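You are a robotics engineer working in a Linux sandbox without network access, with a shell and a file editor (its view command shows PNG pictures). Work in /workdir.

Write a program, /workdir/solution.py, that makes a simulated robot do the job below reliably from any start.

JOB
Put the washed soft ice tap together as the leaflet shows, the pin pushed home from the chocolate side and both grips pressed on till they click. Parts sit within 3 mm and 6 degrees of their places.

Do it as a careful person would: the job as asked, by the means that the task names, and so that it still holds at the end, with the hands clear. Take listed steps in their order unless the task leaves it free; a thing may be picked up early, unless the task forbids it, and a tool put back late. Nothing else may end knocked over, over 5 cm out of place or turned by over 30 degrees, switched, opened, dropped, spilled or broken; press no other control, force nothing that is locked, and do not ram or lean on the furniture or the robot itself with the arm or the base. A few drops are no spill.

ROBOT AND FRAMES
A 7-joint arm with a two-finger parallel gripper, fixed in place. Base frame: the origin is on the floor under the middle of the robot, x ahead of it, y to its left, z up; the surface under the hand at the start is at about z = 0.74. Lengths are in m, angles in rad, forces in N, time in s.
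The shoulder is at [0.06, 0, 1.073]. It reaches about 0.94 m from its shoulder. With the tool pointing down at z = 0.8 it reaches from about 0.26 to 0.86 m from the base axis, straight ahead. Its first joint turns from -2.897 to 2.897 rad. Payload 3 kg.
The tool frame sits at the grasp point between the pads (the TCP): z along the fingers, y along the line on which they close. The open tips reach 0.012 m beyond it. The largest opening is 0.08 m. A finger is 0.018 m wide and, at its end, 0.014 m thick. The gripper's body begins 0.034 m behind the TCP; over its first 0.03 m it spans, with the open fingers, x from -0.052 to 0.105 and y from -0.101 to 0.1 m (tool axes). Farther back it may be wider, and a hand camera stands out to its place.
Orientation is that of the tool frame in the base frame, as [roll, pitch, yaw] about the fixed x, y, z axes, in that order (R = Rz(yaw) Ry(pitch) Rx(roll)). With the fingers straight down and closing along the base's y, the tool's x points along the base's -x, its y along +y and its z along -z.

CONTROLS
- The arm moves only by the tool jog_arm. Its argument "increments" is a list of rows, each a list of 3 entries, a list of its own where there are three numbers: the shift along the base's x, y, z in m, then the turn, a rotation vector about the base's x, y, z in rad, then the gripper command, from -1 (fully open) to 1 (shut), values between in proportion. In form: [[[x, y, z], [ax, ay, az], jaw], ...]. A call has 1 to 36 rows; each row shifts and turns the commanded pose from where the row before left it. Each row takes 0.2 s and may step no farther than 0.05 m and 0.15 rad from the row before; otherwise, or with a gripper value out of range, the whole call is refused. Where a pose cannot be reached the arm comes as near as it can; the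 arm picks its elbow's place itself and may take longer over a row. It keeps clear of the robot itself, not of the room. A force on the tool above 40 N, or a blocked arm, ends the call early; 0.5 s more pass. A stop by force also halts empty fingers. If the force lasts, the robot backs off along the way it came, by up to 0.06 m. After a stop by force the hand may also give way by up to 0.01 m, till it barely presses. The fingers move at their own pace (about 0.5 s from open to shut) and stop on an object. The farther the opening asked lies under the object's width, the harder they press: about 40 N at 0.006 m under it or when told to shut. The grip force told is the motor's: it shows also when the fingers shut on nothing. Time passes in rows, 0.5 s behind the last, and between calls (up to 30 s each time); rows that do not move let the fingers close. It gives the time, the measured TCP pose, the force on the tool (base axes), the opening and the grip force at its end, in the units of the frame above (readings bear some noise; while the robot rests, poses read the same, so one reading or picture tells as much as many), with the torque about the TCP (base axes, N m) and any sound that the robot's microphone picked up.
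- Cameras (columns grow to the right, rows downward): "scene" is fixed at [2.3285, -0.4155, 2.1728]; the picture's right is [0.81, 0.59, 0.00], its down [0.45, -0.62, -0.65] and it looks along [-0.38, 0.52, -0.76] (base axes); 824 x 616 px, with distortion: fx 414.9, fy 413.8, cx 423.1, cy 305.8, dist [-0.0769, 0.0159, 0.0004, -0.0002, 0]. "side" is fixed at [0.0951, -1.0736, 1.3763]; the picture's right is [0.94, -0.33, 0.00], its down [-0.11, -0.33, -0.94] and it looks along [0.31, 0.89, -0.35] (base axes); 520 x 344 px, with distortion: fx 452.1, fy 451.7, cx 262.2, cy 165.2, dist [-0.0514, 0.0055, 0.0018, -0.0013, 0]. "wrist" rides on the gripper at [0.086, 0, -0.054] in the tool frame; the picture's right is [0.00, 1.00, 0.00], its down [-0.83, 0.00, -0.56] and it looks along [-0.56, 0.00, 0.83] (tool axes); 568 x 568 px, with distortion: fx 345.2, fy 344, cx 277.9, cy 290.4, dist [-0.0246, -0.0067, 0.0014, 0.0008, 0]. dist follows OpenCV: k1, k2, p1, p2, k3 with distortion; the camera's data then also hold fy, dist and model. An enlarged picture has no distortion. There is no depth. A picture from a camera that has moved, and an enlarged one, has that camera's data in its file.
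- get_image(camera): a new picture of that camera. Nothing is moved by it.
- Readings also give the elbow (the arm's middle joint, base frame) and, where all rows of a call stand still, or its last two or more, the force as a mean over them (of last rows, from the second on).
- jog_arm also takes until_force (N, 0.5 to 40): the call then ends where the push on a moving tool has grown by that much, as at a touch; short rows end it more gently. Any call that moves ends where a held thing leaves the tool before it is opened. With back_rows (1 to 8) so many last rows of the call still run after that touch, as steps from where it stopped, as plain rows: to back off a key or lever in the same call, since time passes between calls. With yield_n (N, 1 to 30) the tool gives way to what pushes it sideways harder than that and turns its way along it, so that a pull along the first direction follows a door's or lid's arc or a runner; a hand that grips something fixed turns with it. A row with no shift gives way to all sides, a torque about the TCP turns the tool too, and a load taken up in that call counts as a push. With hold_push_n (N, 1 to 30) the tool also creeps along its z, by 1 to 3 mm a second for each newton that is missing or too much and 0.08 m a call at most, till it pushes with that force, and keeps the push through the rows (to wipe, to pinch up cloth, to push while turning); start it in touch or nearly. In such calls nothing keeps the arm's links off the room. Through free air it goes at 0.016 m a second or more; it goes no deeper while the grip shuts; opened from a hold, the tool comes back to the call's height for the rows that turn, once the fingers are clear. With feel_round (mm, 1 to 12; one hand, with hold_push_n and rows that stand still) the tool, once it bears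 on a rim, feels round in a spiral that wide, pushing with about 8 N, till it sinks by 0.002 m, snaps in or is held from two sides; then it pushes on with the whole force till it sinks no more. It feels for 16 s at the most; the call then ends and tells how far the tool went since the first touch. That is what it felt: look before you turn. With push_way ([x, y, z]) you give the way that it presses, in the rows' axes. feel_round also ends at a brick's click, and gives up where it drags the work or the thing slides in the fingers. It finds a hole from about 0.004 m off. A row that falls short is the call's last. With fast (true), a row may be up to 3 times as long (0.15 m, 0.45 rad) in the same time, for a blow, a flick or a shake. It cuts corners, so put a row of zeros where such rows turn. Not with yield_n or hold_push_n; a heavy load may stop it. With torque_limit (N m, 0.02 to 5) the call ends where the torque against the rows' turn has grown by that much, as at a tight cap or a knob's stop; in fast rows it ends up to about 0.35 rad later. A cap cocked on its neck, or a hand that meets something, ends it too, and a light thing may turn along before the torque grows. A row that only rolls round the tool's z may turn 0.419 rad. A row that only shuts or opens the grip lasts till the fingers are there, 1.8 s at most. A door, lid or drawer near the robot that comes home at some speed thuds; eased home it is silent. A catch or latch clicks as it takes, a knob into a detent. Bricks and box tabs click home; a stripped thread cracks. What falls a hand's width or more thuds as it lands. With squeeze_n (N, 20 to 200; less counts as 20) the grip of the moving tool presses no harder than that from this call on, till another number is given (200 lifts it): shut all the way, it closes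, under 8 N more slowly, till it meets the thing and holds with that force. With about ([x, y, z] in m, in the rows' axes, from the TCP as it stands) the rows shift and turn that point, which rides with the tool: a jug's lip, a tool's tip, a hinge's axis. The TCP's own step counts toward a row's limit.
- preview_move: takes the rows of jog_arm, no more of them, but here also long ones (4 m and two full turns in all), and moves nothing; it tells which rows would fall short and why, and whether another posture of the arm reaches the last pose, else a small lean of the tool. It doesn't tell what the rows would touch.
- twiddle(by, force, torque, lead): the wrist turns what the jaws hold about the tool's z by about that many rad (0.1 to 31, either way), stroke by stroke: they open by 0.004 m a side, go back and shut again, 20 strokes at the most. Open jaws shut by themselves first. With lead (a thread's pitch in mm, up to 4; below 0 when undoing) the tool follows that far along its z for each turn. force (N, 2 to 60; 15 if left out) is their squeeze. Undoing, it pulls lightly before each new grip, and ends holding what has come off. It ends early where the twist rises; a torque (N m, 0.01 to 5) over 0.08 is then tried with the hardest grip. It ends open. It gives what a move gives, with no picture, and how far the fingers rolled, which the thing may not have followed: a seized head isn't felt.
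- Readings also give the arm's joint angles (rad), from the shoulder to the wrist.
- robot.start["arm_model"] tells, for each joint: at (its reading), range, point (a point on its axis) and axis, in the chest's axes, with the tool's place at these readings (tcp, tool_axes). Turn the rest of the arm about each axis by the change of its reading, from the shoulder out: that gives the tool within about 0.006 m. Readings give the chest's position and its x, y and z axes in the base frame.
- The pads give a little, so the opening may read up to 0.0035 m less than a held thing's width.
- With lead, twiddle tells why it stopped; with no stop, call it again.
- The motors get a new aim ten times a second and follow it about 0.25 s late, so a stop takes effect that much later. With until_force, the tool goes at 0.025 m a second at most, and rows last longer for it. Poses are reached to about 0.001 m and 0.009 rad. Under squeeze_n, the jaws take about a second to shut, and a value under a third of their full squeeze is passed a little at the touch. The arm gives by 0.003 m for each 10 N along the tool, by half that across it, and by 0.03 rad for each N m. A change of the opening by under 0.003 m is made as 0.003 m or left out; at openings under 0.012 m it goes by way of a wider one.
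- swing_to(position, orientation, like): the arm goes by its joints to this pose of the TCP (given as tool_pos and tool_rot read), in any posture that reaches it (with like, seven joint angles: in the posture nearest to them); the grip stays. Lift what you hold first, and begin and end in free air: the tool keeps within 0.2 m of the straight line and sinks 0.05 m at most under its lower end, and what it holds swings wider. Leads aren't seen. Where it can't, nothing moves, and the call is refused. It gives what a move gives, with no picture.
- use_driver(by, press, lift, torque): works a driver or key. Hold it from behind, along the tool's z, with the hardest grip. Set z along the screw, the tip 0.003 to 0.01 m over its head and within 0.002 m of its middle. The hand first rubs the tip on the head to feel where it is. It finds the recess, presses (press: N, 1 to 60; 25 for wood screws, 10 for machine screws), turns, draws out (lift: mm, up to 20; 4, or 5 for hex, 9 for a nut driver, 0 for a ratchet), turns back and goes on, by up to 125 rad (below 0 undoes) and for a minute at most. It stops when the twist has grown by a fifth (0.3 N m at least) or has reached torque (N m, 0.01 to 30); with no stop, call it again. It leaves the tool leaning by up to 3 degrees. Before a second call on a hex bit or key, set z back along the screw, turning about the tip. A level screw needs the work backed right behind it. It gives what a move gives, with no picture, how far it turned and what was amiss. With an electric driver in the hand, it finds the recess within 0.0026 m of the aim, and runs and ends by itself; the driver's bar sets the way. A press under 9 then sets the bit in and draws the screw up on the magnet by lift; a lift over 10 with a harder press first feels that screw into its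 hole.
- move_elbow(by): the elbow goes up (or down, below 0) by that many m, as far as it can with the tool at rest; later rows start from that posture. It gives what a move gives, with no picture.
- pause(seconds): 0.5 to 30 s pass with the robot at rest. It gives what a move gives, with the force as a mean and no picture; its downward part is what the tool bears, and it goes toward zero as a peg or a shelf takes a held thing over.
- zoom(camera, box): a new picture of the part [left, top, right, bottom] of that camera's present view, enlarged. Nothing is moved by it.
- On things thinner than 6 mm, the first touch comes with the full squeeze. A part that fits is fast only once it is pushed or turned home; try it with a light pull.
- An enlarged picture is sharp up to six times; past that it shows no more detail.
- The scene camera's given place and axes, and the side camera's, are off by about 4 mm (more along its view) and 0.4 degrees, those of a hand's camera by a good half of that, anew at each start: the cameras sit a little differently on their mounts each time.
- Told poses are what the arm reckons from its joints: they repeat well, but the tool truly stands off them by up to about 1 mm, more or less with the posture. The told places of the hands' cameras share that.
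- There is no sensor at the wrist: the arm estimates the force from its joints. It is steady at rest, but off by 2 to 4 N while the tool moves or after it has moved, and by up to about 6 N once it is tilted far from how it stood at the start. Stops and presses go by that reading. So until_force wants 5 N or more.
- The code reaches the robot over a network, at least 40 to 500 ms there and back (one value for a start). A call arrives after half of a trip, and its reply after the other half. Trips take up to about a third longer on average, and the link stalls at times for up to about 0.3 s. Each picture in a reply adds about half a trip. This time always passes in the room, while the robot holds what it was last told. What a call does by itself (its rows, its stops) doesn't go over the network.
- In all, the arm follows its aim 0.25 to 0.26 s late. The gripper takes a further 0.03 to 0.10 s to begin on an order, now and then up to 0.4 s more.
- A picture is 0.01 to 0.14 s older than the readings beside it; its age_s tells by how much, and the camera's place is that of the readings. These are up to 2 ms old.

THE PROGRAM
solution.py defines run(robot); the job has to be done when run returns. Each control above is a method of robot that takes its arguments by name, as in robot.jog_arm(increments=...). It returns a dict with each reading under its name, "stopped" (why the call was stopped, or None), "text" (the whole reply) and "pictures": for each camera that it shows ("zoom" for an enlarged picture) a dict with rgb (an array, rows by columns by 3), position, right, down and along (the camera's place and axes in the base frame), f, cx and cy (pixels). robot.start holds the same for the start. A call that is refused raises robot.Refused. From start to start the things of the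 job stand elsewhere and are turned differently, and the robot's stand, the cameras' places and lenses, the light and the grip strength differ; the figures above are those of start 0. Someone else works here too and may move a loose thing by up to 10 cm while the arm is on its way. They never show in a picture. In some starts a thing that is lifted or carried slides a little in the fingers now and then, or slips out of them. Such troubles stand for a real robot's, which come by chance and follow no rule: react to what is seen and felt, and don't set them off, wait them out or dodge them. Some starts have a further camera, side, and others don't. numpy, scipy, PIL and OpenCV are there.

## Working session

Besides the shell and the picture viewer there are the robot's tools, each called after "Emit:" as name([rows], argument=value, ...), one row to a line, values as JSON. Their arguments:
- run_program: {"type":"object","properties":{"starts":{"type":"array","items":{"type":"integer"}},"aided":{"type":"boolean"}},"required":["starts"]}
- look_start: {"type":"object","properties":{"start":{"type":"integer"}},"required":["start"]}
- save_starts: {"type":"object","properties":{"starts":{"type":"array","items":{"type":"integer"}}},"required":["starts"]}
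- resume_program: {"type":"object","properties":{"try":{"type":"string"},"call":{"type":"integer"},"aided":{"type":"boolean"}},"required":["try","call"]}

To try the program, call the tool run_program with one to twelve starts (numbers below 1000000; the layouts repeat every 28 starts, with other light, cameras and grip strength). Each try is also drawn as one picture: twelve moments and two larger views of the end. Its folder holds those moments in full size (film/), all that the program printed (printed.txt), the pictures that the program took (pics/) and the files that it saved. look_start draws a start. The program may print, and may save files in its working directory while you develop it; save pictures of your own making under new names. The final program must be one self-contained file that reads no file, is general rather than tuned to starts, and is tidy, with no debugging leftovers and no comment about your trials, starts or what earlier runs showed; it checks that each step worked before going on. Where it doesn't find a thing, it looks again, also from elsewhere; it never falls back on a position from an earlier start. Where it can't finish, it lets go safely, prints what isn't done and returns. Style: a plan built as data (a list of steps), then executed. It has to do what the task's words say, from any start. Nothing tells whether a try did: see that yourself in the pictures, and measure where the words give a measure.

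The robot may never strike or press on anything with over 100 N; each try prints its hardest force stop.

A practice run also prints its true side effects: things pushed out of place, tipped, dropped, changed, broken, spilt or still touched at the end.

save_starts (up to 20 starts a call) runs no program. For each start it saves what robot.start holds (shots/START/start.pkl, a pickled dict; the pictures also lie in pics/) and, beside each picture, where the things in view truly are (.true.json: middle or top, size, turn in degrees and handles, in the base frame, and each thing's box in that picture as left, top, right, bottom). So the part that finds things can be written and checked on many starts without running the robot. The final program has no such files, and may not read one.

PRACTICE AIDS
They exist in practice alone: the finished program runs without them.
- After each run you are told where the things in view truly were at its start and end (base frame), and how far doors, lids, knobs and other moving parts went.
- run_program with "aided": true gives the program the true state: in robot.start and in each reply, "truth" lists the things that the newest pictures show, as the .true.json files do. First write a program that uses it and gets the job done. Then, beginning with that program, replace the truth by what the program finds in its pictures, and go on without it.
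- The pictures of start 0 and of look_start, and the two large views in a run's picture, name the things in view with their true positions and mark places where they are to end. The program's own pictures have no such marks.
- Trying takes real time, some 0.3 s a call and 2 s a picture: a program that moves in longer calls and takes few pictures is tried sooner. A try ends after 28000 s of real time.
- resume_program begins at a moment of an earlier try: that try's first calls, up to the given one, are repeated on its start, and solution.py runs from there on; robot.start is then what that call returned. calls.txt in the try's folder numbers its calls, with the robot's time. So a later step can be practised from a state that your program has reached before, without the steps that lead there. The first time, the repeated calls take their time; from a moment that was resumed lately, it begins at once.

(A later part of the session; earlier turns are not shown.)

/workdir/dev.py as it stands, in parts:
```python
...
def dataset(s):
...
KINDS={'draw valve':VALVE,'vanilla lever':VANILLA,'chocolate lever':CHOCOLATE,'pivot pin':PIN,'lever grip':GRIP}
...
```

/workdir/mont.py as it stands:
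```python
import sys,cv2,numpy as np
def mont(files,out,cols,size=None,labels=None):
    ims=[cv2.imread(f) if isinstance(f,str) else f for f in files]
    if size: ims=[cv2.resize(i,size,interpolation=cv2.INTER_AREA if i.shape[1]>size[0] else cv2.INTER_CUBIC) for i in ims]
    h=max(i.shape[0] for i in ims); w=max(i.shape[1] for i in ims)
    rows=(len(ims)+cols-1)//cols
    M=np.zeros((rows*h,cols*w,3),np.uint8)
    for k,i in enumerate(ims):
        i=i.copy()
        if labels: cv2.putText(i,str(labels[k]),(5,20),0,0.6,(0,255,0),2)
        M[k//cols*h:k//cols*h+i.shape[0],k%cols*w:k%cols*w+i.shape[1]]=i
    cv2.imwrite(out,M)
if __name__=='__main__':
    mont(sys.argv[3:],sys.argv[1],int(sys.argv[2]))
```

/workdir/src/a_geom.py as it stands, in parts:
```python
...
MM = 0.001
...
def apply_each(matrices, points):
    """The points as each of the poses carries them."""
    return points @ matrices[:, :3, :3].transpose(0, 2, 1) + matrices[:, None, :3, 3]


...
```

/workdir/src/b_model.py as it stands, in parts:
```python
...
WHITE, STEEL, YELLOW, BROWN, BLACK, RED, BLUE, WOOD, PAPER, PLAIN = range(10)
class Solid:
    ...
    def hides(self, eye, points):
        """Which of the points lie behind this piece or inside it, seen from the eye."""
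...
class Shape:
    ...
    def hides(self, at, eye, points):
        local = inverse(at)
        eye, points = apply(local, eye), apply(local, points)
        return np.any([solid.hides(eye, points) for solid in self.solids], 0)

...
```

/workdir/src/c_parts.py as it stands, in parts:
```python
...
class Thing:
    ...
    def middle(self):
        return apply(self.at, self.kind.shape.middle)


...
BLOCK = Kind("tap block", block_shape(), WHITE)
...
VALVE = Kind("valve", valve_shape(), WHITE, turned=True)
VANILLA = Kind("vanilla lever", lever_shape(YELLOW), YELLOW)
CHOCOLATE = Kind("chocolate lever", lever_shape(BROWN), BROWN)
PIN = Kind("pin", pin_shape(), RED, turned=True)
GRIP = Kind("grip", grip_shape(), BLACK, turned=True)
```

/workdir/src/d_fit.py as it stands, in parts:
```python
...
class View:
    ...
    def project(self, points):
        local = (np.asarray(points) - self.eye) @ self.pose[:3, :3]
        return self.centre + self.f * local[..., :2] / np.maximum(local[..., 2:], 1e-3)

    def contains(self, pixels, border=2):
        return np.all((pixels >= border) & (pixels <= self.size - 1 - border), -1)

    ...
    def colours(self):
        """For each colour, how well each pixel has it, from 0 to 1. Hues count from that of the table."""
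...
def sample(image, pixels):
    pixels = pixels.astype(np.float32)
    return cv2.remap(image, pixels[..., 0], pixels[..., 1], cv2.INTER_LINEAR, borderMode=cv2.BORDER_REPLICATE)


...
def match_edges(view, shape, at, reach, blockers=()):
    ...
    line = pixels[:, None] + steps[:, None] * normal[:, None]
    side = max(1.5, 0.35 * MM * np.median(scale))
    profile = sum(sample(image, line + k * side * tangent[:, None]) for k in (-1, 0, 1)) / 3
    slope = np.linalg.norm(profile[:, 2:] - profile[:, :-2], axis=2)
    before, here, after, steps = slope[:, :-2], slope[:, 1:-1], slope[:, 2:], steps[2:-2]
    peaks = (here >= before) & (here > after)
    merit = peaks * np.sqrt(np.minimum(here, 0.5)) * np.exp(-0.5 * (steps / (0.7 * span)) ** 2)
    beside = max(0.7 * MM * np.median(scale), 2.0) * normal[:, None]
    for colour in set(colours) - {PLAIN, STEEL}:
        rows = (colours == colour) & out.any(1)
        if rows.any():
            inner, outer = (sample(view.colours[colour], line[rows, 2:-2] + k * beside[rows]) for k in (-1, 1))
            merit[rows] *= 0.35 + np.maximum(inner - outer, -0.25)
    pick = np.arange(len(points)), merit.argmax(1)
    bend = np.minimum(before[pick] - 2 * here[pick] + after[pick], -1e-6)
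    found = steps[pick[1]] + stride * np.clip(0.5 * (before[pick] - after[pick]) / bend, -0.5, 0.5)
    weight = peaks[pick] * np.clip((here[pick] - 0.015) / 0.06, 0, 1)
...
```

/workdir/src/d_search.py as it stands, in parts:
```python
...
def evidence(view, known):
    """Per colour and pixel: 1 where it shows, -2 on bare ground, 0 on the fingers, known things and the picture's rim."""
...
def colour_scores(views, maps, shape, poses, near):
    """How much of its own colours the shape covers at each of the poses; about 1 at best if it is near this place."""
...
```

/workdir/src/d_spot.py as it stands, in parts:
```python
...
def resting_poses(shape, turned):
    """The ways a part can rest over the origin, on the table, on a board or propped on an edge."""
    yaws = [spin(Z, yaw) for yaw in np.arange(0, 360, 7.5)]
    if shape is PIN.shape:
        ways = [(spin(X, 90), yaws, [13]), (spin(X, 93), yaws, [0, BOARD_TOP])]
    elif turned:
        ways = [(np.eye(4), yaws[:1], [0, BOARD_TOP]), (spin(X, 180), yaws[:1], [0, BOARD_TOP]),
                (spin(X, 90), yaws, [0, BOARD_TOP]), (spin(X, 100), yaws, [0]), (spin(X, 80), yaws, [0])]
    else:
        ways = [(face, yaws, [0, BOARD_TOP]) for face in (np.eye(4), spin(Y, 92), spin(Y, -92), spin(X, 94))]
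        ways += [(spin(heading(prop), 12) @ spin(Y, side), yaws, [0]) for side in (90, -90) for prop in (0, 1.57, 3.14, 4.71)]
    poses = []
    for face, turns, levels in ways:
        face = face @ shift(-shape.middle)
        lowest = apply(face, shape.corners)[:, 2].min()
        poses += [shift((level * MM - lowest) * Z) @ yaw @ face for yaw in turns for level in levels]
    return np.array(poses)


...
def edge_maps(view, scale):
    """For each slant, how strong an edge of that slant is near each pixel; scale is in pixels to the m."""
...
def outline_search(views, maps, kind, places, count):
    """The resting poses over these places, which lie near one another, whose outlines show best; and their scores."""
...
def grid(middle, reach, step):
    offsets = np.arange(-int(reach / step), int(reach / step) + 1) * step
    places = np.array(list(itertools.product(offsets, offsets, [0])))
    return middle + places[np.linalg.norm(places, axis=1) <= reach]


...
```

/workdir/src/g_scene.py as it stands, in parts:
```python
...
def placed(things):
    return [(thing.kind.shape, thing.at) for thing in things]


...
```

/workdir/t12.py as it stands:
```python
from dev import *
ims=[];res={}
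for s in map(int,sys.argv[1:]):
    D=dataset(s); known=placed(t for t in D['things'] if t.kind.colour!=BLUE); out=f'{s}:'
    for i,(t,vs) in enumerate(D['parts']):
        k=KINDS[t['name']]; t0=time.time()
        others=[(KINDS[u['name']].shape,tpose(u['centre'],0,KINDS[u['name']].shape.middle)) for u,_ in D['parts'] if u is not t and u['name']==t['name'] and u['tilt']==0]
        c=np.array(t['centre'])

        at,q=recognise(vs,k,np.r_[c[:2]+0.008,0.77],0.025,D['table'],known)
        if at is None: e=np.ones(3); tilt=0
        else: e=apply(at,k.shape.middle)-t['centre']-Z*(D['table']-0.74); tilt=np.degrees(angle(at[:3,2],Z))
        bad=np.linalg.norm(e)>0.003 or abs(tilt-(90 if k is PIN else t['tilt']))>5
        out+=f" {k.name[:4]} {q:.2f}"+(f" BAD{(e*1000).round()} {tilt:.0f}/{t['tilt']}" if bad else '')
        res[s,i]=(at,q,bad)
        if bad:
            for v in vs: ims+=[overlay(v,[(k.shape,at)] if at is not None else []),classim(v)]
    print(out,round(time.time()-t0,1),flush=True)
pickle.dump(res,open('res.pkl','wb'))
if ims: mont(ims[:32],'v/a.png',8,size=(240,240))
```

View /workdir/v/a.png

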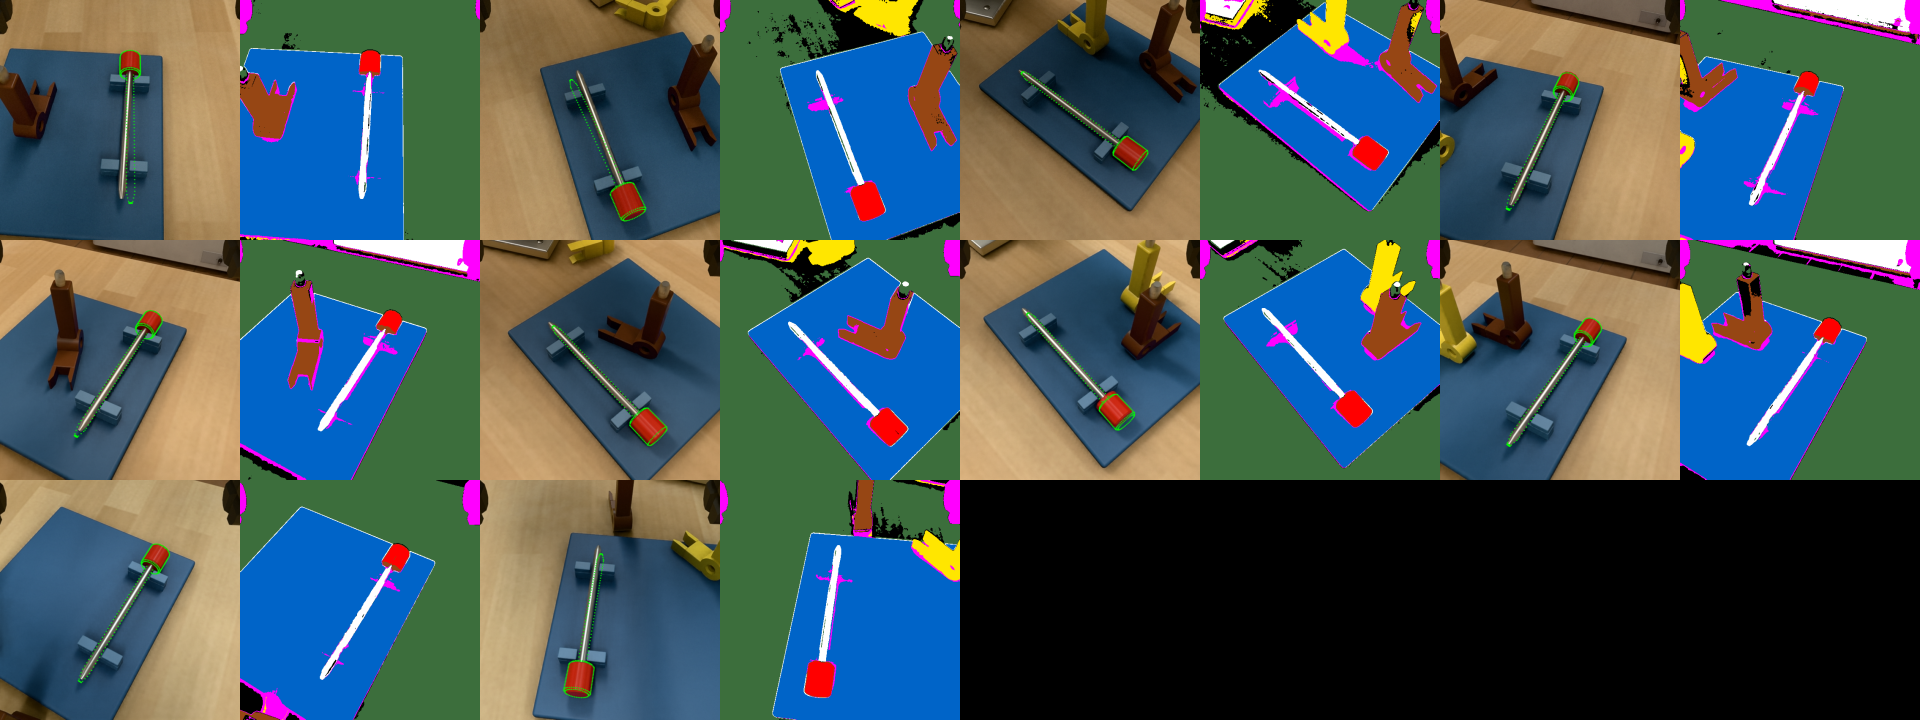

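```bash
cd /workdir; python3 - <<'E'
s=open('src/d_spot.py').read()
s=s.replace("np.arange(0, 360, 7.5)]","np.arange(0, 360, 2.5 if shape is PIN.shape else 7.5)]")
open('src/d_spot.py','w').write(s)
s=open('src/d_fit.py').read()
s=s.replace("set(colours) - {PLAIN, STEEL}","set(colours) - {PLAIN}")
open('src/d_fit.py','w').write(s)
E
python3 t12.py 0 1 2 4 6 7 8 9 11 13 16 17 18 | cut -c1-230
cat > t18.py <<'E'
from dev import *
def candidates(views, kind, table, known, places):
    tiles={}
    for p in places: tiles.setdefault(tuple((p[:2]//0.05).astype(int)),[]).append(p)
    P=[];Sc=[]
    for pl in tiles.values():
        pl=np.array(pl); c=pl.mean(0)+0.02*Z
        use=[k for k,v in enumerate(views) if v.contains(v.project(c),25) and not any(sh.hides(at,v.eye,c[None])[0] for sh,at in [*known,*v.blockers])]
        if not use: continue
        vs=[views[k] for k in use]
        poses,sc=outline_search(vs,[E[k] for k in use],kind,pl,40)
        cs=colour_scores(vs,[EV[k] for k in use],kind.shape,poses,c)
        P.append(poses); Sc.append(np.c_[sc,cs,np.full(len(sc),len(use))])
    return np.vstack(P),np.vstack(Sc)
for s in map(int,sys.argv[1:]):
    D=dataset(s); views=D['over']; t0=time.time(); table=D['table']
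    known=placed(t for t in D['things'] if t.kind.colour!=BLUE)
    E=[edge_maps(v,v.f/0.48) for v in views]; EV=[evidence(v,[]) for v in views]
    B=[t for t in D['things'] if t.kind is BLOCK][0].at
    places=grid(B[:3,3],0.5,4*MM); r=np.linalg.norm(places[:,:2]-(0.06,0),axis=1); places=places[(r>0.3)&(r<0.95)]
    seen=np.zeros(len(places)); bare=np.zeros(len(places),bool)
    for v in views:
        ground=np.maximum(v.colours[WOOD],v.colours[BLUE]); ground=cv2.blur(ground,(9,9)); ground=cv2.erode(ground,np.ones((11,11)))
        px=v.project(places+0.015*Z); ins=v.contains(px); g=sample(ground,px[None])[0] if len(px)<32000 else np.concatenate([sample(ground,p[None])[0] for p in np.array_split(px,4)])
        for sh,at in [*known,*v.blockers]: ins&=~sh.hides(at,v.eye,places+0.015*Z)
        seen+=ins; bare|=ins&(g>0.6)
    places=places[(seen>0)&~bare]
    out=f'{s} {len(places)}:'
    for kind,n in ((VALVE,2),(VANILLA,1),(CHOCOLATE,1),(PIN,1),(GRIP,2)):
        P,S=candidates(views,kind,table,known,places); tot=S[:,0]+0.15*S[:,1]
        mids=apply_each(P,kind.shape.middle[None])[:,0]; tr=[t['centre'] for t,_ in D['parts'] if KINDS[t['name']] is kind]
        out+=f'\n   {kind.name[:4]}'
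        for j in range(n+2):
            k=tot.argmax(); d=np.linalg.norm(np.array(tr)-mids[k],axis=1).min()
            out+=f" {'+' if d<0.015 else '-'}{S[k,0]:.2f}/{S[k,1]:.2f}/{S[k,2]:.0f}"; tot[np.linalg.norm((mids-mids[k])[:,:2],axis=1)<0.028]=-9
    print(out.replace('\n  ',' |'),round(time.time()-t0),flush=True)
E
python3 t18.py 0 1 2 4 6 7
```

```text
0: choc 0.92 pin 0.79 vani 0.95 grip 0.89 valv 0.92 valv 0.82 grip 0.89 0.3
1: choc 0.91 pin 0.84 vani 0.96 valv 0.88 grip 0.93 grip 0.94 valv 0.93 0.3
2: choc 0.91 pin 0.75 vani 0.90 valv 0.89 grip 0.88 valv 0.92 grip 0.90 0.3
4: pin 0.79 choc 0.88 vani 0.90 grip 0.90 grip 0.92 valv 0.91 valv 0.92 0.3
6: choc 0.90 pin 0.80 vani 0.94 valv 0.69 grip 0.91 valv 0.89 grip 0.86 0.5
7: pin 0.81 vani 0.93 choc 0.91 valv 0.87 valv 0.90 grip 0.91 grip 0.93 0.3
8: pin 0.80 choc 0.87 vani 0.82 grip 0.90 valv 0.91 grip 0.93 valv 0.88 0.6
9: choc 0.74 pin 0.74 vani 0.96 grip 0.89 grip 0.94 valv 0.88 valv 0.91 0.3
11: pin 0.82 vani 0.93 choc 0.95 grip 0.88 valv 0.92 grip 0.72 valv 0.93 0.3
13: pin 0.80 vani 0.69 choc 0.89 valv 0.87 valv 0.90 grip 0.92 grip 0.89 0.3
16: pin 0.82 choc 0.95 vani 0.91 valv 0.93 valv 0.91 grip 0.94 grip 0.96 0.3
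17: choc 0.90 pin 0.78 vani 0.94 valv 0.89 grip 0.85 grip 0.82 valv 0.92 0.3
18: pin 0.76 vani 0.94 choc 0.82 grip 0.93 grip 0.94 valv 0.88 valv 0.90 0.3
0 6452: | valv +0.55/0.50/2 +0.49/0.42/2 -0.37/0.61/1 -0.29/0.85/1 | vani +0.54/0.57/2 -0.57/-0.35/2 -0.37/-0.02/1 | choc +0.57/0.40/2 -0.54/-0.31/2 -0.37/-0.02/1 | pin +0.60/0.84/2 -0.38/0.33/2 -0.35/0.52/2 | grip +0.64/0.22/2 +0.54/0.81/2 -0.42/0.83/1 -0.42/0.68/1 13
1 5999: | valv +0.58/0.42/1 +0.54/0.44/1 -0.36/0.75/1 -0.31/1.00/1 | vani +0.59/0.69/2 -0.58/-0.35/2 -0.46/-0.42/1 | choc +0.58/0.42/2 -0.59/-0.31/2 -0.46/-0.42/1 | pin +0.61/0.92/2 -0.36/0.49/2 -0.35/0.53/1 | grip +0.63/0.61/2 +0.61/0.63/2 -0.54/-0.01/1 -0.39/0.95/1 11
2 7773: | valv +0.61/0.32/2 +0.50/0.42/2 -0.43/0.47/1 -0.35/0.76/1 | vani +0.52/1.10/2 -0.39/0.86/2 -0.54/-0.50/2 | choc +0.54/0.07/2 -0.52/-0.45/2 -0.47/-0.30/1 | pin +0.57/0.89/2 -0.44/0.43/1 -0.32/0.49/1 | grip +0.61/0.62/2 +0.58/0.84/2 -0.63/-0.43/1 -0.50/0.36/2 13
4 6037: | valv +0.66/0.85/2 +0.55/0.41/2 -0.33/0.60/1 -0.32/0.66/1 | vani +0.53/1.02/2 -0.54/-0.30/2 -0.38/0.51/2 | choc +0.54/0.24/2 -0.53/-0.43/2 -0.46/-0.34/1 | pin +0.59/0.77/2 -0.40/0.34/2 -0.35/0.52/1 | grip +0.56/0.84/2 +0.59/0.49/2 -0.43/0.79/1 -0.50/0.10/2 10
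6 7963: | valv +0.58/0.38/2 -0.34/0.79/1 -0.35/0.69/1 -0.27/1.07/1 | vani +0.55/0.64/2 -0.53/-0.52/2 -0.47/-0.39/1 | choc +0.51/0.47/2 -0.55/-0.37/2 -0.47/-0.39/1 | pin +0.55/0.69/2 -0.48/-0.24/1 -0.34/0.52/1 | grip +0.65/0.72/2 +0.62/0.81/2 -0.58/-0.05/1 -0.41/0.99/1 13
7 6068: | valv +0.51/0.34/2 -0.33/0.95/1 -0.35/0.62/1 -0.27/1.00/1 | vani +0.53/0.70/2 -0.43/0.44/2 -0.47/-0.23/2 | choc -0.54/-0.40/2 +0.47/-0.08/2 -0.39/-0.17/1 | pin +0.58/0.92/2 -0.45/0.45/1 -0.45/0.01/1 | grip +0.65/0.72/2 +0.61/0.73/1 -0.39/0.96/1 -0.61/-0.61/2 10
```

```bash
cd /workdir && ls -la . src && wc -l src/*.py
```

```text
.:
total 288
drwxr-xr-x  9 agent agent  4096 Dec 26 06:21 .
drwxr-xr-x 22 root  root   4096 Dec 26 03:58 ..
drwxr-xr-x  2 agent agent  4096 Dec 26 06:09 __pycache__
-rw-r--r--  1 agent agent  2041 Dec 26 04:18 base.py
-rw-r--r--  1 agent agent  1346 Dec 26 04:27 base2.py
-rwxr-xr-x  1 agent agent   147 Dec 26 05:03 build.sh
-rw-r--r--  1 agent agent   278 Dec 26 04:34 corr0.pkl
-rw-r--r--  1 agent agent  2965 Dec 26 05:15 dev.py
-rw-r--r--  1 agent agent  2559 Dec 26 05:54 dimfit.py
-rw-r--r--  1 agent agent   705 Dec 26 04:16 mont.py
drwxr-xr-x  2 agent agent  4096 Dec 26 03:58 pics
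-rw-r--r--  1 agent agent 16468 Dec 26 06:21 res.pkl
drwxr-xr-x 41 agent agent  4096 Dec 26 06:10 runs
drwxr-xr-x 42 agent agent  4096 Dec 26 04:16 shots
-rw-r--r--  1 agent agent 67426 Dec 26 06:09 solution.py
drwxr-xr-x  2 agent agent  4096 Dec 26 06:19 src
drwxr-xr-x  3 agent agent  4096 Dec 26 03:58 start0
-rw-r--r--  1 agent agent   727 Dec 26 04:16 summ.py
-rw-r--r--  1 agent agent 34983 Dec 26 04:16 summ.txt
-rw-r--r--  1 agent agent   859 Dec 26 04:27 t1.py
-rw-r--r--  1 agent agent  1224 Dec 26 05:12 t10.py
-rw-r--r--  1 agent agent   315 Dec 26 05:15 t11.py
-rw-r--r--  1 agent agent  1138 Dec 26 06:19 t12.py
-rw-r--r--  1 agent agent   141 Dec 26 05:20 t13.py
-rw-r--r--  1 agent agent  1257 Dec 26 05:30 t14.py
-rw-r--r--  1 agent agent   689 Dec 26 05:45 t15.py
-rw-r--r--  1 agent agent  3752 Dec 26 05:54 t16.py
-rw-r--r--  1 agent agent  1405 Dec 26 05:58 t17.py
-rw-r--r--  1 agent agent  2357 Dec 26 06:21 t18.py
-rw-r--r--  1 agent agent  1321 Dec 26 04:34 t2.py
-rw-r--r--  1 agent agent  3254 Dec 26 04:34 t3.py
-rw-r--r--  1 agent agent  1538 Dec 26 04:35 t4.py
-rw-r--r--  1 agent agent   673 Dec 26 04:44 t5.py
-rw-r--r--  1 agent agent   705 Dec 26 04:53 t6.py
-rw-r--r--  1 agent agent   879 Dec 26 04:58 t7.py
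-rw-r--r--  1 agent agent   859 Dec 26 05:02 t8.py
-rw-r--r--  1 agent agent   709 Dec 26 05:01 t9.py
-rw-r--r--  1 agent agent  1657 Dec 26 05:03 tail_data.py
-rw-r--r--  1 agent agent  4151 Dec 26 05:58 tail_phys.py
-rw-r--r--  1 agent agent  1359 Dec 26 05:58 tail_spy.py
-rw-r--r--  1 agent agent   816 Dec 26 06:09 tail_t.py
drwxr-xr-x  2 agent agent  4096 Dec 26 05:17 v

src:
total 100
drwxr-xr-x 2 agent agent  4096 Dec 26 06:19 .
drwxr-xr-x 9 agent agent  4096 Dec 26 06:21 ..
-rw-r--r-- 1 agent agent  6928 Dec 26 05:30 a_geom.py
-rw-r--r-- 1 agent agent  7809 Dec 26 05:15 b_model.py
-rw-r--r-- 1 agent agent  6023 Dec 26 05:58 c_parts.py
-rw-r--r-- 1 agent agent 12374 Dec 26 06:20 d_fit.py
-rw-r--r-- 1 agent agent  4141 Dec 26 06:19 d_search.py
-rw-r--r-- 1 agent agent  5224 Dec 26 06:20 d_spot.py
-rw-r--r-- 1 agent agent  4650 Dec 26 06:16 e_arm.py
-rw-r--r-- 1 agent agent  5931 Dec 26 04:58 f_room.py
-rw-r--r-- 1 agent agent  9291 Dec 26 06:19 g_scene.py
-rw-r--r-- 1 agent agent  5709 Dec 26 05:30 h_grasp.py
  171 src/a_geom.py
  159 src/b_model.py
  134 src/c_parts.py
  242 src/d_fit.py
   76 src/d_search.py
   94 src/d_spot.py
  104 src/e_arm.py
  113 src/f_room.py
  180 src/g_scene.py
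  124 src/h_grasp.py
 1397 total
```

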